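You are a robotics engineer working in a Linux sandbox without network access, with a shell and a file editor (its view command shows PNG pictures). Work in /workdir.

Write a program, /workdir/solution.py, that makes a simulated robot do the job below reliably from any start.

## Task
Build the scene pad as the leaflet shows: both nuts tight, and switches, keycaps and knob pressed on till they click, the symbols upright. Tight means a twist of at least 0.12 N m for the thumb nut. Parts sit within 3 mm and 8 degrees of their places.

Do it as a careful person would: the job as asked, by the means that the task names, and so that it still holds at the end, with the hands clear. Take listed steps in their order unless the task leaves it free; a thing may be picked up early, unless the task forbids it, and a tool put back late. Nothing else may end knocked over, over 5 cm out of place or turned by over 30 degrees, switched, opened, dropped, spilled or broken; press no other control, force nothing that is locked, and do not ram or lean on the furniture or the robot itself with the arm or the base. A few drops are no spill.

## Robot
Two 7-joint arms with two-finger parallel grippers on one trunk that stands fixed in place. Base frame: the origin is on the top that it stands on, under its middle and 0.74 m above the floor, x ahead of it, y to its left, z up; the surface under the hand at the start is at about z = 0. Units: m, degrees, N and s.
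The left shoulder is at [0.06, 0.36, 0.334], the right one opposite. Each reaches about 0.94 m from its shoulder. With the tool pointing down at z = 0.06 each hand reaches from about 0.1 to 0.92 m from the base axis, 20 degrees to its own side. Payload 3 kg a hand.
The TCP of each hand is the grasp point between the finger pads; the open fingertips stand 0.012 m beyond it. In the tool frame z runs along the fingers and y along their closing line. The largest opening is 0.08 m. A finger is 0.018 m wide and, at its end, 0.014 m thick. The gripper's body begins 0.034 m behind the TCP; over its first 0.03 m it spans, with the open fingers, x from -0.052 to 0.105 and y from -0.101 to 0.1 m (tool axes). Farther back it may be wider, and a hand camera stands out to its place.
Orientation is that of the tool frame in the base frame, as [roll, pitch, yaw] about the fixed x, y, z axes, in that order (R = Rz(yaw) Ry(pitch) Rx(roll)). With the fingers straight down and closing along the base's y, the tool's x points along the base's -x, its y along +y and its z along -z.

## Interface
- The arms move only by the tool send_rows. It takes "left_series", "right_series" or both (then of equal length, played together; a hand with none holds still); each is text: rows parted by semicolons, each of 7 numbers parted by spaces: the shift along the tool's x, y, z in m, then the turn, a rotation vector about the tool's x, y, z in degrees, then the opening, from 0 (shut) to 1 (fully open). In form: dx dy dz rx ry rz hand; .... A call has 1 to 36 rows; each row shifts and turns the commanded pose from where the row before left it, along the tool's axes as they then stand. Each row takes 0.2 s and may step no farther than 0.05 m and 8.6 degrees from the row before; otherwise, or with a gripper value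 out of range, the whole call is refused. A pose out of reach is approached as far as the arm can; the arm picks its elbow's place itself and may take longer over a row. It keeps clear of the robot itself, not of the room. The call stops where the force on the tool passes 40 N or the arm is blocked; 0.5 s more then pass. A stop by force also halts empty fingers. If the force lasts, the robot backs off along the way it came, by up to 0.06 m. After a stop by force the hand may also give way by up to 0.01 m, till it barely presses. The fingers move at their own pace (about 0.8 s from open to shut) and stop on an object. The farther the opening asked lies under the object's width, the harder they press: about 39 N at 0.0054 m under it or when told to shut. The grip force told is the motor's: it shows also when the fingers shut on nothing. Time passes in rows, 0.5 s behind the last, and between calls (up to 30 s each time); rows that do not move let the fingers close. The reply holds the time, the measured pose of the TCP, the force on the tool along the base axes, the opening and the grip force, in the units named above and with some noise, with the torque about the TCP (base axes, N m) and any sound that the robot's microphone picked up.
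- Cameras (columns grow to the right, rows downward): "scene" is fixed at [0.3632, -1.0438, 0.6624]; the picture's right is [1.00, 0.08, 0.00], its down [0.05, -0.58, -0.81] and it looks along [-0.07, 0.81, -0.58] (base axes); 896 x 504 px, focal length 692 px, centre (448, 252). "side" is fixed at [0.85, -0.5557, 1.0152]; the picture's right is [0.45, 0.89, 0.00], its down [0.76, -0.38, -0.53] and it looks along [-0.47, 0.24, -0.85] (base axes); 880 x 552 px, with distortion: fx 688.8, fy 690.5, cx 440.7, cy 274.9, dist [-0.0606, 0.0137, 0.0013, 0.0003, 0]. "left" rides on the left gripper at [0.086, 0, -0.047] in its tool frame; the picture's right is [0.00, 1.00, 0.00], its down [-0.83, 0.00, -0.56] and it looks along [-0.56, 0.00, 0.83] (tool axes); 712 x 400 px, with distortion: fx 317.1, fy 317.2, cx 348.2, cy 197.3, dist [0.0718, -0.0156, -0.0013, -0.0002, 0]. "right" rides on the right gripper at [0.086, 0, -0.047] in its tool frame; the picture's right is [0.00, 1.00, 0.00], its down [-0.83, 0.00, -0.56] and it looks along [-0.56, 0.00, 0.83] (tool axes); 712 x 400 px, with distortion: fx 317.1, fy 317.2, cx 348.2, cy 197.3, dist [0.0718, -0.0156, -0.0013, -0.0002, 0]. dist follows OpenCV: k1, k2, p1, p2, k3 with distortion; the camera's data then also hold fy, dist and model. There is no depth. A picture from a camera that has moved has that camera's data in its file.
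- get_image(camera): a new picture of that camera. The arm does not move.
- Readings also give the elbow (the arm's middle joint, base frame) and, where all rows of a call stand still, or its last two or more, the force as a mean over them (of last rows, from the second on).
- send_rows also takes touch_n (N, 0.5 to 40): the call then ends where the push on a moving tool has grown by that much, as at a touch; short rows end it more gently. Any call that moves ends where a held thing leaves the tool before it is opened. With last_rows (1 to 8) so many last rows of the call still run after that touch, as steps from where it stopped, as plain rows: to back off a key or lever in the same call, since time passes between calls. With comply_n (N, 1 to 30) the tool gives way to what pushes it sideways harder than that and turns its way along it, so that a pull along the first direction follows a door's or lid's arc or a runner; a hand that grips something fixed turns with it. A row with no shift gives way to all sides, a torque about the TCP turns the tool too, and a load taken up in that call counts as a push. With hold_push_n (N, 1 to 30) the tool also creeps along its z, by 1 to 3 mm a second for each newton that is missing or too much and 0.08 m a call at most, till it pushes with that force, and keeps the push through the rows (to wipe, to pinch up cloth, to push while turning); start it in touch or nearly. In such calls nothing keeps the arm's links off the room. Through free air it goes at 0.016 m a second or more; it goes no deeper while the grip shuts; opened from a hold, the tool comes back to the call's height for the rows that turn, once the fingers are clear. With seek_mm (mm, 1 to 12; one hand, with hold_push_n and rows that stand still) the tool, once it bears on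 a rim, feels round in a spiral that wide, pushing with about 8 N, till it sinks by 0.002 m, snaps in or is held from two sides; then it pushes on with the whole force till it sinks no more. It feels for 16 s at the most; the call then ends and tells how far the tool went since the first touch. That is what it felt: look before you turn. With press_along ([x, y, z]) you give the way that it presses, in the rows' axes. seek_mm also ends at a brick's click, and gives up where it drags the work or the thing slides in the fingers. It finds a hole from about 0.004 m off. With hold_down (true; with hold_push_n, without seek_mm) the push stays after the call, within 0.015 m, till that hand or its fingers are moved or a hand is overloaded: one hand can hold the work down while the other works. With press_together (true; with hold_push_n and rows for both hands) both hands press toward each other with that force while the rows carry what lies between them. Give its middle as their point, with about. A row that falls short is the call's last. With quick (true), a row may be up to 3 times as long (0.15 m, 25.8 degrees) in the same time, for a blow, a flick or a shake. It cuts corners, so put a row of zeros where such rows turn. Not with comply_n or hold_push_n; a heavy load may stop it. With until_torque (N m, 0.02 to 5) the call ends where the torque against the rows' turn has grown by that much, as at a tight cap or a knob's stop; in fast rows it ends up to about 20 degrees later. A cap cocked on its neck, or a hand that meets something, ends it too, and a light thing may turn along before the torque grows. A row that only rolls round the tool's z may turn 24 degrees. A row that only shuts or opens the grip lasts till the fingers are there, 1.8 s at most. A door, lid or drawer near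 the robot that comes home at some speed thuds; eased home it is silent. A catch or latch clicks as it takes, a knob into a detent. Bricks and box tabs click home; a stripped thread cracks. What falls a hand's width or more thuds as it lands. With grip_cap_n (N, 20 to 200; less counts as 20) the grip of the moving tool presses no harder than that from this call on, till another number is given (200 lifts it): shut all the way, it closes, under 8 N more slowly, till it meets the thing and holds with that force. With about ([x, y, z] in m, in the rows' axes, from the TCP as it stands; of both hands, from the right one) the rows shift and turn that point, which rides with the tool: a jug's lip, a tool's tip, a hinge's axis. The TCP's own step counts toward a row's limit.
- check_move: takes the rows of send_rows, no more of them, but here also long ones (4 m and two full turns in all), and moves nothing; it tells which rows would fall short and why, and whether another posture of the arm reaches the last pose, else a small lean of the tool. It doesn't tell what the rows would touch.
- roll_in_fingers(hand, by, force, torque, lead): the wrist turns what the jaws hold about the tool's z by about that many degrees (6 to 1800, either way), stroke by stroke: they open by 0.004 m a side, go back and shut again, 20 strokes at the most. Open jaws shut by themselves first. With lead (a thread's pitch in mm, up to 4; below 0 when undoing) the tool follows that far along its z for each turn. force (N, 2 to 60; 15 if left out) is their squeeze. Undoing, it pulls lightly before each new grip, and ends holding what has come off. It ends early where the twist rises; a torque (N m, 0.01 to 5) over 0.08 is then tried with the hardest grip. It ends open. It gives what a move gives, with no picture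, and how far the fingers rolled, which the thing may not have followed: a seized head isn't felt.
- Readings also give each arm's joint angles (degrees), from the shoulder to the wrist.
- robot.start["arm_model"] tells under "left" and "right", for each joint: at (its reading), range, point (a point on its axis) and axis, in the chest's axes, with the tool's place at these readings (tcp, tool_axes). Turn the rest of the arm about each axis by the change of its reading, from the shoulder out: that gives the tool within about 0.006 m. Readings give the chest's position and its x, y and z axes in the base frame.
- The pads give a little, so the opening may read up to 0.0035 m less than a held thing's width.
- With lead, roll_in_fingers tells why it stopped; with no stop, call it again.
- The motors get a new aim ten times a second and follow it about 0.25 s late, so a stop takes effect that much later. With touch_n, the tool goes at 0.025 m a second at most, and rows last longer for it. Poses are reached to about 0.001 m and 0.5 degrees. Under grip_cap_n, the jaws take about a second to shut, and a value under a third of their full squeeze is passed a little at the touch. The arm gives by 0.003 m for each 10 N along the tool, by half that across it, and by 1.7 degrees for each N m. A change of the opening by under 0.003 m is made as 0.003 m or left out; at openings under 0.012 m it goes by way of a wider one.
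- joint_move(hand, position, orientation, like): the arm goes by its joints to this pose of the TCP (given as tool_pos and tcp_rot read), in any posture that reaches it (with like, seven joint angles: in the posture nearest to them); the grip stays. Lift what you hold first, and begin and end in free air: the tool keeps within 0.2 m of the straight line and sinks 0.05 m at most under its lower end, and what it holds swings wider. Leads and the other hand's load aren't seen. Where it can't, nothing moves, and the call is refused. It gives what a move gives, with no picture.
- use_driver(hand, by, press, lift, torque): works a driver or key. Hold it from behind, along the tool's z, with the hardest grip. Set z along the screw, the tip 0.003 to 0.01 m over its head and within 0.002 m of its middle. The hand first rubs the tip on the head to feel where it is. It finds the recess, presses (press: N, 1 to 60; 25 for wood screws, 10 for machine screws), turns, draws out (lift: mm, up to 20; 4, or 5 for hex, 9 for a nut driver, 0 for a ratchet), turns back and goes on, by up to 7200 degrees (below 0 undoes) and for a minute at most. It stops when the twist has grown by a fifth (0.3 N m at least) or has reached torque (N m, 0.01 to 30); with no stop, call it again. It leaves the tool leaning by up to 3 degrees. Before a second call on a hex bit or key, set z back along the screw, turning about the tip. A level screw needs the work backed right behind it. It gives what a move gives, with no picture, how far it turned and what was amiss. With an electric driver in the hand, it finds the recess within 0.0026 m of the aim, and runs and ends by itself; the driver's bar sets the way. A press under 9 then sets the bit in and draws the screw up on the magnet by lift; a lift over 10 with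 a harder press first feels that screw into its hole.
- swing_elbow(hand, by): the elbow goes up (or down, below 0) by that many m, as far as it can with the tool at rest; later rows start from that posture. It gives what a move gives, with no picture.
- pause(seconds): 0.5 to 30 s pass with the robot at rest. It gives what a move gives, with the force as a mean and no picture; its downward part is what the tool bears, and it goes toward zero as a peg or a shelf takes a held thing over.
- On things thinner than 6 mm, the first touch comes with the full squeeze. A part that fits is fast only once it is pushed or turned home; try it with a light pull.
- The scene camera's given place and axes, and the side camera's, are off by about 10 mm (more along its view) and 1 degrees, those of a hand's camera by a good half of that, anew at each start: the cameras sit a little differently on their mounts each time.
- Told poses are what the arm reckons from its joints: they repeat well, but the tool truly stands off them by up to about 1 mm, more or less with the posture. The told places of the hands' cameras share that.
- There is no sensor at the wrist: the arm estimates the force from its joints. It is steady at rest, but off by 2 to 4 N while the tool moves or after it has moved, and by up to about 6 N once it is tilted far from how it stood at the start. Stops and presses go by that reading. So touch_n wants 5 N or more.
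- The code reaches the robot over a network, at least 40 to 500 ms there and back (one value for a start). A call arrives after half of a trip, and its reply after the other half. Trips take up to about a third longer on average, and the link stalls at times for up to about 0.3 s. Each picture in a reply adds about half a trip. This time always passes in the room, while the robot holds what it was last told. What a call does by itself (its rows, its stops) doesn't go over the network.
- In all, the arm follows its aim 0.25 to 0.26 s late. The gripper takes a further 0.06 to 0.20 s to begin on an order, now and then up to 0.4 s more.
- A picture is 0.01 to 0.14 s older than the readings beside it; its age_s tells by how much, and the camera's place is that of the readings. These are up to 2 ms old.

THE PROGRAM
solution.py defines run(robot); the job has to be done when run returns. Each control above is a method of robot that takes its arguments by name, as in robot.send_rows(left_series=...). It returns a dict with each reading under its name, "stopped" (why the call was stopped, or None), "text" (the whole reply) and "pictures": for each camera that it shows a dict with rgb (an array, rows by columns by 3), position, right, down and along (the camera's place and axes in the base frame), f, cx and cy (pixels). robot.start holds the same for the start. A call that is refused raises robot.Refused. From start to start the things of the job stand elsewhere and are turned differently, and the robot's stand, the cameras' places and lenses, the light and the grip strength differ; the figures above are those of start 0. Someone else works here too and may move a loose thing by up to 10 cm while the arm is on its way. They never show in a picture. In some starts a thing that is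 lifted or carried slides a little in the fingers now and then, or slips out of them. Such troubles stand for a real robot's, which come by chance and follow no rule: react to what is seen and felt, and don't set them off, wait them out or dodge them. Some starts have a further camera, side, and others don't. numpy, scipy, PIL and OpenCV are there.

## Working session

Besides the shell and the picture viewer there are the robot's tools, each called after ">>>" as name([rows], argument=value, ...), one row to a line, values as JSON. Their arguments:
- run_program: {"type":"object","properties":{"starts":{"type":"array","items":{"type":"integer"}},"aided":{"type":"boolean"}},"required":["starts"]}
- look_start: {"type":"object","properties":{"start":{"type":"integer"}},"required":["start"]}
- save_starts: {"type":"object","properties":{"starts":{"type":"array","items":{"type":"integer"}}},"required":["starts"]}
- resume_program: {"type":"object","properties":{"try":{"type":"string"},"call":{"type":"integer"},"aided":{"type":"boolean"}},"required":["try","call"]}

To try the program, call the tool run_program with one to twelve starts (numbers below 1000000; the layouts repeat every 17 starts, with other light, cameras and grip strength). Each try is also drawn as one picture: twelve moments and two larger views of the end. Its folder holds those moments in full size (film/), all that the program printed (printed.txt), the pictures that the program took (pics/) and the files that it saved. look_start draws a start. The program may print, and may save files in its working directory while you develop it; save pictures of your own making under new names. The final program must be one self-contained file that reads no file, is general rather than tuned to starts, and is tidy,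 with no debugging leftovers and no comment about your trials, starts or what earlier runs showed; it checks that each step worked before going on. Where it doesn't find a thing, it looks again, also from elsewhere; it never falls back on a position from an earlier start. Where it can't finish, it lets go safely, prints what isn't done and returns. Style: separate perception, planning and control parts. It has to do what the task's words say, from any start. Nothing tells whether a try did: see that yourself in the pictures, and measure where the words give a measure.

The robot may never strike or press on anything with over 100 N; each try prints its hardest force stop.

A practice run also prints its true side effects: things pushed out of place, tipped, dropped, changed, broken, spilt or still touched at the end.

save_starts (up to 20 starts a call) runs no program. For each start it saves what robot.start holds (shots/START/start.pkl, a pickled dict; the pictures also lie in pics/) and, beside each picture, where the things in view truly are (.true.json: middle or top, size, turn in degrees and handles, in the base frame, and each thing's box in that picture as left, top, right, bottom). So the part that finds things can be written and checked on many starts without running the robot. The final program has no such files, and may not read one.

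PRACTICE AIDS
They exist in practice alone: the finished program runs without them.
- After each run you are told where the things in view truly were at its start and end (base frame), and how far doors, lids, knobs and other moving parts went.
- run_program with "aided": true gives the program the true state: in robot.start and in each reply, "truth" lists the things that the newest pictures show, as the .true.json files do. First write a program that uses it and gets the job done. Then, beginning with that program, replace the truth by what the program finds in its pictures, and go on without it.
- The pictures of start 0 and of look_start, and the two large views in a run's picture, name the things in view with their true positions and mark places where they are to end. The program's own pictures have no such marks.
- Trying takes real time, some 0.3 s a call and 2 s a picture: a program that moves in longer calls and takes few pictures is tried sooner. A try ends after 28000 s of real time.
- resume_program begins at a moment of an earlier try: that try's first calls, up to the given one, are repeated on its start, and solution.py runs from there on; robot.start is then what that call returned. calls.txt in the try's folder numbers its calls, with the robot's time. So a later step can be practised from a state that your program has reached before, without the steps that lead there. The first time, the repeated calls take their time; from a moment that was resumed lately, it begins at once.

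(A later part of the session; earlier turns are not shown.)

```bash
cd /workdir && cat src/b_sight.py src/e_room.py
```

```text
# ======================================================================================================
# Perception: pictures, and models of edges that are fitted to them
# ======================================================================================================

ROBOT = 2                                                   # marks the pixels that the robot may cover


class View:
    """One picture with its lens, the told pose of its camera and the correction of that pose."""

    def __init__(self, picture, fix=np.eye(4), tool=None):
        self.rgb = picture["rgb"].astype(np.float32)
        axes = np.column_stack([picture["right"], picture["down"], picture["along"]])
        self.told = frame(picture["position"], Rotation.from_matrix(axes).as_matrix())
        self.fix, self.tool = fix, tool
        self.lens = np.array([[picture["f"], 0, picture["cx"]], [0, picture.get("fy", picture["f"]), picture["cy"]],
                              [0, 0, 1]], float)
        self.distortion = np.array(picture.get("dist", np.zeros(5)), float)
        self.hidden = np.zeros(self.rgb.shape[:2], np.uint8)

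    @property
    def camera(self):
        return self.told @ self.fix

    def pixels(self, points):
        """Pixels of points given in the camera's frame."""
        x, y = np.moveaxis(points[..., :2] / np.maximum(points[..., 2:], MM), -1, 0)
        k1, k2, p1, p2, k3 = self.distortion
        r2 = np.minimum(x * x + y * y, 2.5)
        gain = 1 + r2 * (k1 + r2 * (k2 + r2 * k3))
        bent = np.stack([x * gain + 2 * p1 * x * y + p2 * (r2 + 2 * x * x),
                         y * gain + p1 * (r2 + 2 * y * y) + 2 * p2 * x * y], -1)
        return bent * np.diag(self.lens)[:2] + self.lens[:2, 2]

    def project(self, points):
        return self.pixels(apply(inv(self.camera), points))

    def sample(self, pixels, image=None):
        pixels = pixels.astype(np.float32)
        return cv2.remap(self.rgb if image is None else image, pixels[..., 0], pixels[..., 1], cv2.INTER_LINEAR,
                         borderMode=cv2.BORDER_REPLICATE)

    def shows(self, pixels, margin=4):
        size = np.array(self.hidden.shape[::-1])
        inside = ((pixels > margin) & (pixels < size - 1 - margin)).all(-1)
        u, v = np.moveaxis(np.clip(pixels, 0, size - 1).astype(int), -1, 0)
        return inside & (self.hidden[v, u] == 0)

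    def hide(self, corners, margin=3):
        """Marks what a convex body, given in the base frame, covers."""
        points = apply(inv(self.camera), np.linspace(corners[:, None], corners, 16).reshape(-1, 3))
        pixels = self.pixels(points[points[:, 2] > 0.01])
        if len(pixels):
            hull = cv2.convexHull(np.round(pixels).astype(np.int32))
            cv2.fillConvexPoly(self.hidden, hull, 1)
            cv2.polylines(self.hidden, [hull], True, 1, 2 * margin)

    def without(self, *bodies):
        view = copy.copy(self)
        view.hidden = self.hidden.copy()
        for corners in bodies:
            view.hide(corners)
        return view

    @cached_property
    def smooth(self):
        return cv2.GaussianBlur(self.rgb, (0, 0), 0.7)

    @cached_property
    def rays(self):
        """Directions, in the camera's frame, of every fourth pixel each way."""
        height, width = self.hidden.shape
        pixels = np.stack(np.meshgrid(np.arange(1.5, width, 4), np.arange(1.5, height, 4)), -1)
        flat = cv2.undistortPoints(pixels.reshape(-1, 1, 2), self.lens, self.distortion).reshape(pixels.shape)
        return unit(np.dstack([flat, np.ones(flat.shape[:2])]))

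    def hide_balls(self, balls, margin):
        middles, radii = apply(inv(self.camera), balls[:, :3]), balls[:, 3] + margin
        distances = norm(middles, axis=1)
        outside = distances > radii
        covered = self.rays @ unit(middles[outside]).T > np.sqrt(1 - (radii / distances)[outside] ** 2)
        self.hidden |= ROBOT * cv2.resize(covered.any(-1).astype(np.uint8), self.hidden.shape[::-1])

    def before_robot(self):
        """The view for a thing that is known to lie in front of the robot."""
        view = copy.copy(self)
        view.hidden = self.hidden % ROBOT
        return view

    def plan(self, image, points):
        """The image's values at points of the room, and zero where the view doesn't show them."""
        local = apply(inv(self.camera), points)
        pixels = self.pixels(local)
        shown = self.shows(pixels) & (local[..., 2] > 0.02)
        return self.sample(pixels, image) * shown.reshape(shown.shape + (1,) * (image.ndim - 2))

    @cached_property
    def tints(self):
        """For each pixel, against the table's grey: how much lighter, redder than green and yellower than blue."""
        small = self.rgb[2::4, 2::4]
        rays = self.rays @ self.camera[:3, :3].T
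        spots = place_of(self.camera) + rays * (self.camera[2, 3] / np.maximum(-rays[..., 2:], 1e-3))
        grey = (np.ptp(small, axis=2) < 0.25 * small.mean(2)) & (small.mean(2) > 55) & (self.hidden[2::4, 2::4] == 0)
        near = grey & (np.abs(spots[..., :2] - (0.25, 0)) < (0.2, 0.4)).all(-1)
        table = np.median(small[near if near.sum() > 300 else grey if grey.any() else ...].reshape(-1, 3), 0)
        mix = np.array([[1 / 3, 1 / 3, 1 / 3], [1, -1, 0], [0.5, 0.5, -1]])
        return (np.log((self.rgb + 15) / (table + 15)) @ mix.T).astype(np.float32)


# Points on edges, the edges' directions, points on their inner side, and the colour direction in which the
# inner side exceeds the outer.
Edges = namedtuple("Edges", "at along inner hue")

LIGHT = np.ones(3) / 3
DARK = -LIGHT
RED, GREEN, BLUE = np.array([1, -0.5, -0.5]), np.array([-1, 1, 0]), np.array([-1, 0, 1])
ORANGE, YELLOW = -BLUE, np.array([0.5, 0.5, -1])
PAPER = np.array([2, 0.6, -1.8])                            # against the table
SHINY = np.zeros(3)                                         # may be lighter or darker


def join(*sets):
    return Edges(*(np.concatenate(column) for column in zip(*sets)))


def pick(edges, which):
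    return Edges(*(column[which] for column in edges))


def moved(pose, edges):
    return Edges(apply(pose, edges.at), edges.along @ pose[:3, :3].T, apply(pose, edges.inner), edges.hue)


def rectangle(length, width, x=0.0, y=0.0, z=0.0):
    """Corners, counterclockwise; the measures are in mm as in all shapes below."""
    return (np.array([[-1, -1, 0], [1, -1, 0], [1, 1, 0], [-1, 1, 0]]) * [length / 2, width / 2, 0] + [x, y, z]) * MM


def square(side, x=0.0, y=0.0, z=0.0):
    return rectangle(side, side, x, y, z)


def circle(diameter, x=0.0, y=0.0, z=0.0, count=20):
    angle = (np.arange(count) + 0.5) * 2 * np.pi / count
    return (np.c_[np.cos(angle), np.sin(angle), 0 * angle] * diameter / 2 / np.cos(np.pi / count) + [x, y, z]) * MM


def strokes(starts, ends, inner, hue, spacing):
    counts = np.maximum(1, np.round(norm(ends - starts, axis=1) / (spacing * MM))).astype(int)
    k = np.repeat(np.arange(len(starts)), counts)
    share = (np.arange(len(k)) - (np.cumsum(counts) - counts)[k] + 0.5) / counts[k]
    return Edges(starts[k] + share[:, None] * (ends - starts)[k], unit(ends - starts)[k],
                 np.broadcast_to(inner, starts.shape)[k], np.tile(np.array(hue, float), (len(k), 1)))


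def outline(corners, hue, spacing, eye=None, inset=0.0):
    """Sides of a level polygon with its inside to the left; with an eye, only those that hide their wall."""
    starts, ends = corners, np.roll(corners, -1, 0)
    along = unit(ends - starts)
    left = np.cross([0, 0, 1.0], along)
    keep = np.ones(len(starts), bool) if eye is None else ((eye - starts) * left).sum(1) > 0
    return strokes((starts + inset * MM * along)[keep], (ends - inset * MM * along)[keep],
                   ((starts + ends) / 2 + MM * left)[keep], hue, spacing)


def silhouette(low, top, hue, spacing, eye, foot=True):
    """Outline of the convex body between two level polygons, as the eye above it sees it."""
    next_low, next_top = np.roll(low, -1, 0), np.roll(top, -1, 0)
    seen = (np.cross(next_low - low, top - low) * (eye - low)).sum(1) > 0
    flank = seen != np.roll(seen, 1)
    return strokes(np.concatenate([low[seen & foot], top[~seen], low[flank]]),
                   np.concatenate([next_low[seen & foot], next_top[~seen], top[flank]]),
                   (low.mean(0) + top.mean(0)) / 2, hue, spacing)


def in_picture(view, edges):
    """Those of the edges (in the camera's frame) that the view shows, with their pixels and outward normals."""
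    pixels = view.pixels(edges.at)
    normals = unit((view.pixels(edges.at + 0.1 * MM * edges.along) - pixels)[:, ::-1] * [1, -1])
    normals *= np.sign(((pixels - view.pixels(edges.inner)) * normals).sum(1))[:, None]
    shown = view.shows(pixels) & (edges.at[:, 2] > 0.02)
    return shown, pixels[shown], normals[shown]


def contrast(steps, hues):
    """How well colour steps suit the hues that are expected of them."""
    return np.where(hues.any(-1), (steps * hues).sum(-1), np.abs(steps.mean(-1)))


def trace(view, pixels, normals, hues, reach):
    """Offset and strength of the steepest colour step along each normal."""
    if not len(pixels):
        return np.zeros(0), np.zeros(0)
    offsets = np.arange(-reach - 2, reach + 2.01, 0.25)
    profile = view.sample(pixels[:, None] + offsets[:, None] * normals[:, None])
    slope = contrast(-4 * gaussian_filter1d(profile, 2.5, axis=1, order=1)[:, 7:-7], hues[:, None])
    before, here, after = slope[:, :-2], slope[:, 1:-1], slope[:, 2:]
    peaks = np.where((here >= before) & (here > after), here, 0)
    top = (np.arange(len(pixels)), peaks.argmax(1))
    fine = 0.125 * (before - after)[top] / np.minimum((before - 2 * here + after)[top], -1e-6)
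    return offsets[8:-8][top[1]] + np.clip(fine, -0.125, 0.125), peaks[top]


Fit = namedtuple("Fit", "values support count")
FAINT = 3.0                                                 # grey levels a pixel: weaker steps are no edges


def adjust(shape, views, in_camera, spreads, reaches):
    """Finds the values for which in_camera(view, values) lays the shape on the edges in the views.

    The values start at zero and are expected within their spreads; the search narrows through the reaches
    (pixels). The support is the share of the visible edge points that lie on an edge in the end.
    """
    spreads = np.asarray(spreads, float)
    values = np.zeros(len(spreads))
    for reach in reaches:
        misses, slopes, count = [], [], 0
        for view in views:
            pose = in_camera(view, values * spreads)
            edges = shape(place_of(inv(pose)))
            shown, pixels, normals = in_picture(view, moved(pose, edges))
            offsets, strengths = trace(view, pixels, normals, edges.hue[shown], reach)
            found, count = strengths > FAINT, count + len(pixels)
            nudged = [view.pixels(apply(in_camera(view, (values + 1e-4 * step) * spreads), edges.at[shown][found]))
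                      for step in np.eye(len(values))]
            slopes.append(((nudged - pixels[found]) * normals[found]).sum(-1).T / 1e-4)
            misses.append(-offsets[found])
        misses, slopes = np.concatenate(misses), np.concatenate(slopes)
        step = np.zeros(len(values))
        for _ in range(8):
            weights = 4 / (1 + ((misses + slopes @ step) / (0.15 * reach + 0.05)) ** 2)
            step = -np.linalg.solve(slopes.T @ (slopes * weights[:, None]) + np.eye(len(values)),
                                    slopes.T @ (weights * misses) + values)
        values += step
    return Fit(values * spreads, (np.abs(misses + slopes @ step) < 0.6).sum() / max(count, 1), count)


Sighting = namedtuple("Sighting", "pose support count")
ON_TABLE = (3 * MM, 3 * MM, 0.7 * MM, 0.1, 0.1, 5)


def settle(shape, views, guess, spreads=ON_TABLE, reaches=(5, 4, 3, 2, 1.5)):
    """The pose near the guess at which the shape fits the views."""
    fit = adjust(shape, views, lambda view, step: inv(view.camera) @ guess @ twist(step), spreads, reaches)
    return Sighting(guess @ twist(fit.values), fit.support, fit.count)


def best(sightings):
    return max(sightings, key=lambda sighting: sighting.support)


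def ball_gaps(balls, others):
    """Smallest gap for each posture between its balls and the others, which stand still or move with it."""
    if others.ndim == 2:
        distances = cdist(balls[..., :3].reshape(-1, 3), others[:, :3]).reshape(*balls.shape[:2], -1)
    else:
        distances = norm(balls[:, :, None, :3] - others[:, None, :, :3], axis=-1)
    return (distances - balls[:, :, None, 3] - others[..., None, :, 3]).min((1, 2))


TRAVEL_FLOOR = 0.055
BERTH = 0.032                                               # the robot keeps its hands at least that far from itself
ELBOW_ROOM = 0.17                                           # what any arm needs round its shoulder to turn
JOINT_WEIGHTS = np.array([1, 1.5, 1, 1, 0.7, 0.7, 0.2])


class Room:
    """Where the arms may go.

    At first they stay high and over the ground that the robot covered at the start. Once the leaflet is found,
    they keep off it and in front of its back, where a wall may be.
    """

    def __init__(self, arms):
        self.arms, self.leaflet, self.clutter = arms, None, None
        self.at_start = np.r_[self.robot_balls(), [[*SHOULDER * (1, way, 1), ELBOW_ROOM] for way in (1, -1)]]
        self.fence = self._fence(turn("z", np.arange(0, 360, 10.0))[:, :3, 0], 0.02)

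    def _fence(self, normals, slack):
        return np.c_[normals, (self.at_start[:, :3] @ normals.T + self.at_start[:, 3:]).max(0) + slack]

    def robot_balls(self, without=None):
        """The mast and the arms. Once the room is furnished, the arm that doesn't work waits on its perch."""
        resting = without is not None and self.leaflet is not None
        return np.concatenate([MAST_BALLS] + [np.r_[arm.chain.foot, arm.chain.balls(PERCH if resting else arm.q)[0]]
                                              for arm in self.arms if arm is not without])

    def in_the_way(self, arm, q):
        """The balls of the robot that can hide the table from this arm's camera."""
        return np.r_[self.robot_balls(without=arm), arm.chain.foot, arm.chain.balls(q)[0, :FIRST_BALL[6]]]

    def furnish(self, leaflet, backward):
        corners = leaflet_corners(leaflet)
        self.leaflet = ConvexHull(corners).equations
        self.fence = self._fence(backward[None], 0.0)
        self.fence[0, 3] = max(self.fence[0, 3], (corners @ backward).max() - 0.02)

    def clearance(self, arm, q, load=NO_LOAD, at_work=False):
        """For each posture, the smallest gap that is left beyond the margins; below zero it isn't safe.

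        The arm travels high over the clutter and well away from the robot; at work it may come close to both.
        """
        balls = arm.chain.balls(q, load)
        middles, radii, heights = balls[..., :3], balls[..., 3], balls[..., 2] - balls[..., 3]
        _, shoulder, _, elbow, forearm, wrist, hand, held = FIRST_BALL
        other, berth = self.robot_balls(without=arm), BERTH + (0.0 if at_work else 0.009)
        gaps = [((self.fence[:, 3] - middles @ self.fence[:, :3].T).min(2) - radii).min(1),
                ball_gaps(balls[:, shoulder:], other[:len(MAST_BALLS)]) - (0.0 if at_work else 0.012),
                ball_gaps(balls[:, shoulder:], other[len(MAST_BALLS):]) - berth,
                ball_gaps(balls[:, forearm:], arm.chain.foot) - berth,
                ball_gaps(balls[:, forearm + 2:], balls[:, :shoulder]) - berth,
                ball_gaps(balls[:, wrist:], balls[:, shoulder:elbow - 2]) - berth * 0.7,
                ball_gaps(balls[:, hand:], balls[:, elbow:wrist - 2]),
                heights[:, shoulder:hand].min(1) - TRAVEL_FLOOR]
        if self.leaflet is not None:
            gaps.append(((middles @ self.leaflet[:, :3].T + self.leaflet[:, 3]).max(2) - radii).min(1) - 0.015)
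        if not at_work:
            gaps.append(heights[:, forearm:].min(1) - (LEAFLET_HEIGHT + 0.03 if self.leaflet is None else TRAVEL_FLOOR))
        elif self.clutter is not None:
            body = slice(hand, held - FINGER_BALLS)
            gaps.append(ball_gaps(balls[:, body], self.clutter) - 0.002)
        return np.min(gaps, 0)

    def awkwardness(self, arm, q, load=NO_LOAD, at_work=False):
        """A cost for each posture: infinite if it isn't safe, low with the elbow up, a straight wrist and room."""
        q = np.atleast_2d(q)
        clearance, slack = self.clearance(arm, q, load, at_work), arm.chain.slack(q)
        cost = (0.3 * np.abs(q[:, 2]) + 0.4 * np.maximum(0, np.abs(q[:, 4]) - 45) + np.maximum(0, q[:, 3] - 160)
                + 3 * np.maximum(0, 8 - slack) + 2000 * np.maximum(0, 0.012 - clearance))
        return np.where((clearance > 0) & (slack > 1.5), cost, np.inf)

    def posture(self, arm, hover, work=None, load=NO_LOAD):
        """The best posture to travel to at the hovering pose, from which the tool can go on to work; and its cost."""
        above, below = arm.chain.postures(hover), arm.chain.postures(hover if work is None else work)
        if not len(above) or not len(below):
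            return None, np.inf
        costs = self.awkwardness(arm, above, load)
        if work is not None:
            leaps = cdist(above, below, "chebyshev")
            onward = self.awkwardness(arm, below, load, True) + np.where(leaps < 60, np.maximum(0, leaps - 25), np.inf)
            costs = np.maximum(costs, onward.min(1))
        costs += 0.04 * np.abs(above - arm.q).sum(1)
        return (above[costs.argmin()], costs.min()) if np.isfinite(costs.min()) else (None, np.inf)

    def hand_room(self, tool):
        """The gap that any hand at this pose has to the mast and the arms' feet, beyond what it must keep."""
        hand = np.c_[apply(tool, HAND_BALLS[:, :3]), HAND_BALLS[:, 3]][None]
        return min(ball_gaps(hand, MAST_BALLS)[0], *(ball_gaps(hand, arm.chain.foot)[0] - BERTH for arm in self.arms))

    def straight_way(self, arm, goal, load):
        """Tool poses that lead gently along a straight line to the goal posture; None if the arm can't follow it."""
        tools = arm.chain.tool(np.linspace(arm.q, goal, 30))
        start, end = tools[[0, -1]]
        yaw = np.diff(np.unwrap([yaw_of(tool) for tool in tools], period=360)).sum()
        lean = [frame(rotation=pose[:3, :3]) for pose in (start, turn("z", -yaw) @ end)]
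        count = int(max(norm(place_of(end) - place_of(start)) / 0.024, (abs(yaw) + norm(untwist(inv(lean[0]) @ lean[1]))) / 8))
        poses = [frame(place_of(start) + share * (place_of(end) - place_of(start))) @ turn("z", share * yaw) @ blend(*lean, share)
                 for share in np.linspace(0, 1, count + 2)]
        postures = [arm.q]
        for pose in poses[1:]:
            postures.append(arm.chain.follow(postures[-1], pose))
            if postures[-1] is None:
                return None
        self.clutter = None
        if (self.clearance(arm, np.array(postures[1:]), load, True) > 0).all() and np.abs(postures[-1] - goal).max() < 70:
            return poses

    def routes(self, arm, goal, load, dice):
        """Yields lists of postures that lead to the goal along free, straight joint paths, shortest first."""
        start = arm.q
        needed = min(0.0, self.clearance(arm, start, load)[0] - 2 * MM)

        def free(a, b):
            postures = np.linspace(a, b, int(np.abs(b - a).max() / 2.5) + 2)
            least = np.minimum(0, needed + np.abs(postures - start).max(1) * 0.5 * MM)
            return all((self.clearance(arm, postures[::stride], load) >= least[::stride]).all()
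                       for stride in (6, 1))

        def length(*way):
            return sum(norm((b - a) * JOINT_WEIGHTS) for a, b in zip(way, way[1:]))

        if free(start, goal):
            yield [goal]
        vias = start + dice.uniform(0, 1, (500, 1)) * (goal - start)
        vias += dice.normal(size=vias.shape) * dice.uniform(5, 40, (500, 1))
        vias = vias[(arm.chain.slack(vias) > 4) & (self.clearance(arm, vias, load) > 5 * MM)]
        from_start, to_goal = [], []
        for via in sorted(vias, key=lambda via: length(start, via, goal))[:150]:
            ends = free(start, via), free(via, goal)
            if all(ends):
                yield [via, goal]
            elif any(ends):
                (from_start if ends[0] else to_goal).append(via)
        for a, b in sorted(itertools.product(from_start, to_goal), key=lambda pair: length(start, *pair, goal))[:300]:
            if free(a, b):
                yield [a, b, goal]


def legs(chain, start, end):
    """Splits a straight joint path till the tool keeps near the straight line, and not far under it, on each leg."""
    places = chain.tool(np.linspace(start, end, 9))[:, :3, 3]
    astray = norm(places - np.linspace(places[0], places[-1], 9), axis=1).max()
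    if astray < 0.14 and places[:, 2].min() > places[[0, -1], 2].min() - 0.035:
        return [end]
    middle = (start + end) / 2
    return legs(chain, start, middle) + legs(chain, middle, end)
```

```bash
cd /workdir && cat dev/x_log.py dev/q1.py dev/q3.py dev/q4.py dev/sl.sh dev/cl.sh dev/ed.py build.py
```

```text
import pickle, builtins, time
np.set_printoptions(precision=3, suppress=True, linewidth=170)
_LOG = open('log.txt', 'w'); PICS = []
def note(*a): builtins.print(*a, file=_LOG, flush=True)
_call = Link.call
Link.count = 0
def _logged(self, name, **k):
    t = self.readings['time_s']
    try: r = _call(self, name, **k)
    except NoWay as e:
        note('   REFUSED', name, str(e)[:100], np.round(k.get('like', []))); raise
    Link.count += 1
    if name == 'get_image':
        self.last = r; return r
    side = k.get('hand') or ('left' if 'left_series' in k else 'right')
    lines = [l for l in r['text'].split('\n') if not l.startswith(('left_', 'right_', 'time_s', 'chest', 'head', 'stops so', 'right joints allow', 'left joints allow'))]
    opts = {a: b for a, b in k.items() if a not in ('hand', 'position', 'orientation', 'like', 'left_series', 'right_series')}
    what = 'joint' if name == 'joint_move' else '%d rows' % (k[side + '_series'].count(';') + 1) if name == 'send_rows' else name
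    extra = ' dq %s' % np.round(np.array(r[side + '_joint angles']) - k['like']).astype(int).tolist() if 'like' in k else ''
    note('   #%d %.1f %s %s %s' % (Link.count, r['time_s'], side[0], what, opts or ''), np.round(np.array(r[side + '_tool_pos']) * 1e3, 1).tolist(), r[side + '_tcp_rot'], 'q', np.round(r[side + '_joint angles']).astype(int).tolist(), extra, 'F', r[side + '_force'], 'Mz %.2f gap %.1f' % (r[side + '_moment'][2], r[side + '_finger_gap'] * 1e3), ' / '.join(l[:230] for l in lines).replace("; the commanded pose now lies on the row's line, as far along as the tool got", ''))
    return r
Link.call = _logged
def _can(self, *poses):
    steps = [untwist(inv(a) @ b) for a, b in zip((self.aim, *poses), poses)]
    text = self.link.robot.check_move(**self.rows(steps))['text']; Link.count += 1
    note('   #%d check' % Link.count, text[:260].replace('\n', ' ')); return 'fall short' not in text
Arm.can_reach = _can
_look = Arm.look
def _looked(self):
    v = _look(self); r = self.link.last
    pic = dict(r['pictures'][self.side]); pic['rgb'] = cv2.imencode('.png', pic['rgb'])[1]
    PICS.append(dict(n=Link.count, side=self.side, pic=pic, fix=self.camera_fix, gap=self.gap, readings={k: x for k, x in self.link.readings.items() if k not in ('pictures', 'text', 'truth')}, truth=r.get('truth')))
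    v.number = len(PICS) - 1
    note('   #%d picture %d' % (Link.count, v.number))
    return v
Arm.look = _looked

_depth = [0]
def _short(x):
    if isinstance(x, np.ndarray) and x.shape == (4, 4): return fmt(x)
    if isinstance(x, Sighting): return '%s %.2f/%d' % (fmt(x.pose), x.support, x.count)
    if isinstance(x, Kind): return x.name
    if isinstance(x, Seat): return x.label
    if isinstance(x, Arm): return x.side
    if isinstance(x, Plan): return 'Plan(%.0f %s %s)' % (x.cost, x.arm.side[0], fmt(x.grip))
    if isinstance(x, View): return 'view%d' % getattr(x, 'number', -1)
    if isinstance(x, (list, tuple)): return '(' + ', '.join(_short(y) for y in x[:3]) + (' ..%d' % len(x) if len(x) > 3 else '') + ')'
    if isinstance(x, float): return '%.4f' % x
    if callable(x): return getattr(x, '__name__', None) or x.func.__name__ + ' ' + ' '.join(a for a in x.args if isinstance(a, str))
    return str(x)[:60].replace('\n', '')
def _wrap(owner, name, before=True, after=True):
    f = getattr(owner, name)
    def g(self, *a, **k):
        if before: note('>', name, _short(a), k or '')
        t = time.process_time()
        try: r = f(self, *a, **k)
        except Setback as e:
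            if before and not hasattr(e, 'told'): e.told = 1; note('! SETBACK in', name, e)
            raise
        if after and (r is not None or not before): note('<', name, _short(r), '%.1fs' % (time.process_time() - t))
        return r
    setattr(owner, name, g)
for _n in 'get_bearings calibrate feel_deck examine find take set_down put_aside insert screw_tight press_top fasten retake left_in_seat find_pad mount recover turn_over inspect'.split():
    if hasattr(Job, _n): _wrap(Job, _n)
for _n in 'to_seat aside out_of_corner outlook'.split(): _wrap(Planner, _n, False)
for _n in 'touch press screw'.split(): _wrap(Arm, _n, False)
_wrap(Bench, 'next_to_search', False)
FITS = []; _settle = settle; _quiet = [0]
def settle(shape, views, guess, *a, **k):
    s = _settle(shape, views, guess, *a, **k)
    if not _quiet[0]:
        import sys
        who = sys._getframe(1).f_code.co_name
        FITS.append(dict(who=who, shape=_short(shape), views=[getattr(v, 'number', -1) for v in views], guess=guess, pose=s.pose, support=s.support))
        note('  fit', who, _short(shape), [getattr(v, 'number', -1) for v in views], _short(s), 'moved', fmt(inv(guess) @ s.pose), *(['in hand', fmt(inv(views[0].tool) @ s.pose)] if 'hold' in who else []))
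    return s
_discover = discover
def discover(kind, view, rough):
    _quiet[0] = 1; s = _discover(kind, view, rough); _quiet[0] = 0
    FITS.append(dict(who='discover', shape=kind.name + '_edges', views=[view.number], guess=rough, pose=s.pose, support=s.support))
    note('  discover', kind.name, view.number, _short(s), 'from', fmt(rough)); return s
_cfb = camera_fix_and_base
def camera_fix_and_base(views, guess):
    r = _cfb(views, guess); note('  camera', _short(r)); return r
_run = run
def save():
    for k in range(0, len(PICS), 60): pickle.dump(PICS[k:k + 60], open('log%02d.pkl' % (k // 60), 'wb'))
    pickle.dump(FITS, open('fits.pkl', 'wb'))
def run(robot):
    try: _run(robot)
    except Exception:
        import traceback; note(traceback.format_exc()); builtins.print(traceback.format_exc()[-600:])
    finally: save()
_insert = Job.insert
def _inserted(self, seat, goal):
    _insert(self, seat, goal)
    arm = self.arm; view = self.picture(arm); pad = self.bench.pad
    self.bench.track_pad([view])
    note('  ENTERED', seat.label, arm.side, view.number, 'over %.2f' % (self.over_home(seat) * 1e3), 'table %.2f' % (arm.table_z * 1e3), 'seat-held in tool', np.round(1e3 * (place_of(inv(view.tool) @ self.bench.pad @ goal) - place_of(arm.held)), 2), 'pad z %.2f' % (self.bench.pad[2, 3] * 1e3))
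    self.bench.pad = pad
Job.insert = _inserted
_faint = faint_fit
def faint_fit(shape, view, guess, reach):
    s = _faint(shape, view, guess, reach)
    if not _quiet[0]:
        FITS.append(dict(who='faint', shape='knob_edges', views=[getattr(view, 'number', -1)], guess=guess, pose=s.pose, support=s.support))
        note('  fit recognise faint', getattr(view, 'number', -1), _short(s), 'in hand', fmt(inv(view.tool) @ s.pose))
    return s

def _build(self):
    self.get_bearings()
    for arm in self.room.arms:
        self.persist(self.calibrate, arm, tries=3)
    for seat in SEATS:
        if seat.label in ('board','plate','record switch','minus switch','record cap','minus cap','knob'):
            try: self.persist(self.mount, seat, tries=3)
            except Setback:
                if seat.label in ('board','plate'): raise
Job.build = _build

for _n in 'try_to_take move_aside make_room'.split(): _wrap(Job, _n)
def _build(self):
    self.get_bearings()
    for arm in self.room.arms:
        with suppress(Setback): self.persist(self.calibrate, arm, tries=3)
    for seat in SEATS:
        if seat.label.endswith('cap') and not any(s.label == seat.label[:-3] + 'switch' for s in self.bench.mounted): continue
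        try: self.persist(self.mount, seat, tries=3)
        except Setback:
            print('FAILED', seat.label)
            if seat.label in ('board', 'plate'): raise
            with suppress(Setback): self.recover()
Job.build = _build

for _n in 'try_to_take move_aside make_room'.split(): _wrap(Job, _n)
def _build(self):
    self.get_bearings()
    for arm in self.room.arms:
        with suppress(Setback): self.persist(self.calibrate, arm, tries=3)
    for seat in SEATS:
        if seat.label not in ('board', 'plate', 'left nut', 'pause switch', 'pause cap', 'knob'): continue
        try: self.persist(self.mount, seat, tries=2 + (seat.label in ('board', 'plate')))
        except Setback:
            print('FAILED', seat.label)
            if seat.label in ('board', 'plate'): raise
            with suppress(Setback): self.recover()
Job.build = _build
def _finish(self):
    with suppress(Setback): self.recover(); self.park()
Job.finish = _finish
#!/bin/bash
# sl.sh RUN [width]: the log without joint angles and plain orientations
bash /workdir/dev/cl.sh $1 400 | sed -E 's/ q \[[^]]*\]//; s/ Mz -?[0-9.]+//; s/\{.touch_n.: ([0-9.]+)\}/touch\1/; s/ \((left|right) hand\): the force on the tool passed its limit/ LIMIT/; s/\(the readings are.*//; s/ moved \[[^]]*\] in hand/ in hand/' | cut -c1-${2:-170}
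#!/bin/bash
# cl.sh RUN : the log with shortened lines
grep -v "picture [0-9]*$" /workdir/runs/$1/log.txt | sed -E 's/ dq \[[^]]*\]//; s/stopped in row/STOP/; s/ \((left|right) hand\): the force on the tool changed by as much as was asked//; s/ -?0\.00 -?0\.00 / /g; s/\{.grip_cap_n.: 40\}/grip/; s/, / /g; s/  +/ /g' | cut -c1-${2:-200}
def sub(p,*pairs):
    p='/workdir/src/'+p; s=open(p).read()
    for a,b in zip(pairs[::2],pairs[1::2]):
        assert s.count(a)==1,(p,a,s.count(a)); s=s.replace(a,b)
    open(p,'w').write(s)
def between(p,a,b,new):
    p='/workdir/src/'+p; s=open(p).read(); assert s.count(a)==1,(p,a,s.count(a)); i=s.index(a); j=s.index(b,i+1) if b else len(s)
    open(p,'w').write(s[:i]+new+s[j:])
import glob, sys
files = sorted(glob.glob('/workdir/src/*.py')) + ['/workdir/dev/' + a for a in sys.argv[1:]]
text = ''.join(open(f).read() for f in files)
compile(text, 'solution.py', 'exec')
open('/workdir/solution.py', 'w').write(text)
print(len(text.splitlines()), 'lines')
```

```bash
cd /workdir && for k in switch nut knob record play pause stop plus minus; do echo -n "$k discover: "; grep -h "discover $k " runs/044_start*/log.txt | grep -oE " [0-9]\.[0-9]{2}/" | tr -d ' /' | sort -n | uniq -c | awk '{printf "%s(%s) ", $2, $1}' | cut -c1-420; echo; done; echo; echo -n "held switch: "; grep -h "fit recognise switch_marks" runs/044_start*/log.txt | grep -oE " [0-9]\.[0-9]{2}/" | tr -d ' /' | sort -n | uniq -c | awk '{printf "%s(%s) ", $2, $1}'; echo; grep -h "Setback\|Trying" runs/044_start*/printed.txt | sort | uniq -c | sort -rn | head -30
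```

```text
switch discover: 0.00(29) 0.05(2) 0.07(2) 0.08(2) 0.10(3) 0.11(3) 0.13(3) 0.14(10) 0.15(7) 0.16(1) 0.17(3) 0.18(3) 0.19(3) 0.20(5) 0.21(6) 0.22(5) 0.23(7) 0.24(9) 0.25(6) 0.26(5) 0.27(5) 0.29(10) 0.31(5) 0.33(3) 0.34(4) 0.35(3) 0.36(1) 0.37(5) 0.38(1) 0.39(2) 0.40(1) 0.41(3) 0.42(2) 0.45(1) 0.50(1) 0.70(1) 0.71(1) 0.72(1) 0.74(1) 0.77(2) 0.78(2) 0.79(3) 0.81(2) 0.82(3) 0.83(4) 0.84(2) 0.85(1) 0.86(8) 0.87(5) 0.88(2) 0.89(6) 0.90(2) 0

nut discover: 0.24(1) 0.75(1) 0.78(1) 0.79(2) 0.81(1) 0.82(1) 0.86(2) 0.87(3) 0.88(2) 0.89(1) 0.90(4) 0.91(2) 0.92(2) 0.93(1) 0.94(1) 0.97(2) 0.99(1) 1.00(1) 

knob discover: 0.28(1) 0.66(1) 0.84(1) 0.87(2) 0.97(1) 1.24(1) 1.25(1) 1.54(1) 1.97(1) 

record discover: 0.99(4) 1.00(7) 

play discover: 0.84(1) 0.92(1) 0.93(1) 0.95(2) 0.96(1) 0.97(1) 0.98(1) 0.99(3) 1.00(1) 

pause discover: 0.96(1) 0.98(1) 1.00(5) 

stop discover: 0.95(2) 0.97(1) 1.00(6) 

plus discover: 0.94(1) 0.95(3) 0.96(1) 0.97(2) 0.99(2) 

minus discover: 0.88(1) 0.90(1) 0.91(1) 0.96(2) 0.97(1) 0.99(2) 


held switch: 0.00(2) 0.04(8) 0.06(1) 0.07(1) 0.08(12) 0.10(11) 0.11(7) 0.12(27) 0.13(3) 0.14(2) 0.15(20) 0.16(6) 0.17(15) 0.18(7) 0.19(3) 0.20(6) 0.21(2) 0.22(5) 0.23(47) 0.24(23) 0.25(9) 0.26(2) 0.27(3) 0.28(13) 0.31(13) 0.32(6) 0.33(2) 0.35(7) 0.36(3) 0.38(7) 0.40(4) 0.42(3) 0.44(3) 0.48(4) 0.52(1) 0.54(1) 0.58(5) 0.62(2) 0.64(1) 0.68(2) 0.69(3) 0.73(2) 0.76(1) 0.77(3) 0.79(2) 0.80(1) 0.81(6) 0.84(5) 0.85(9) 0.88(14) 0.92(20) 0.96(49) 1.00(123) 
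     26 Setback: the spot isn't bare table.
      6 Setback: no board was found.
      4 Setback: no switch was found.
      3 Setback: the switch isn't where it was.
      2 Setback: the switch slipped out of the fingers.
      2 Setback: the switch doesn't sit well in the fingers.
      2 Setback: the play slipped out of the fingers.
      2 Setback: the board isn't where it was.
      1 Trying another way, as the fingers met something at the board.
      1 Setback: the pad wasn't where it had been.
      1 Setback: the nut slipped out of the fingers.
      1 Setback: the left hand was stopped while lining up.
      1 Setback: the left arm was stopped on its way.
      1 Setback: the knob slipped out of the fingers.
      1 Setback: the free spot is taken.
      1 Setback: the fingers missed the switch.
      1 Setback: the board slipped out of the fingers.
      1 Setback: the board doesn't lie flat.
      1 Setback: the board couldn't be taken.
```

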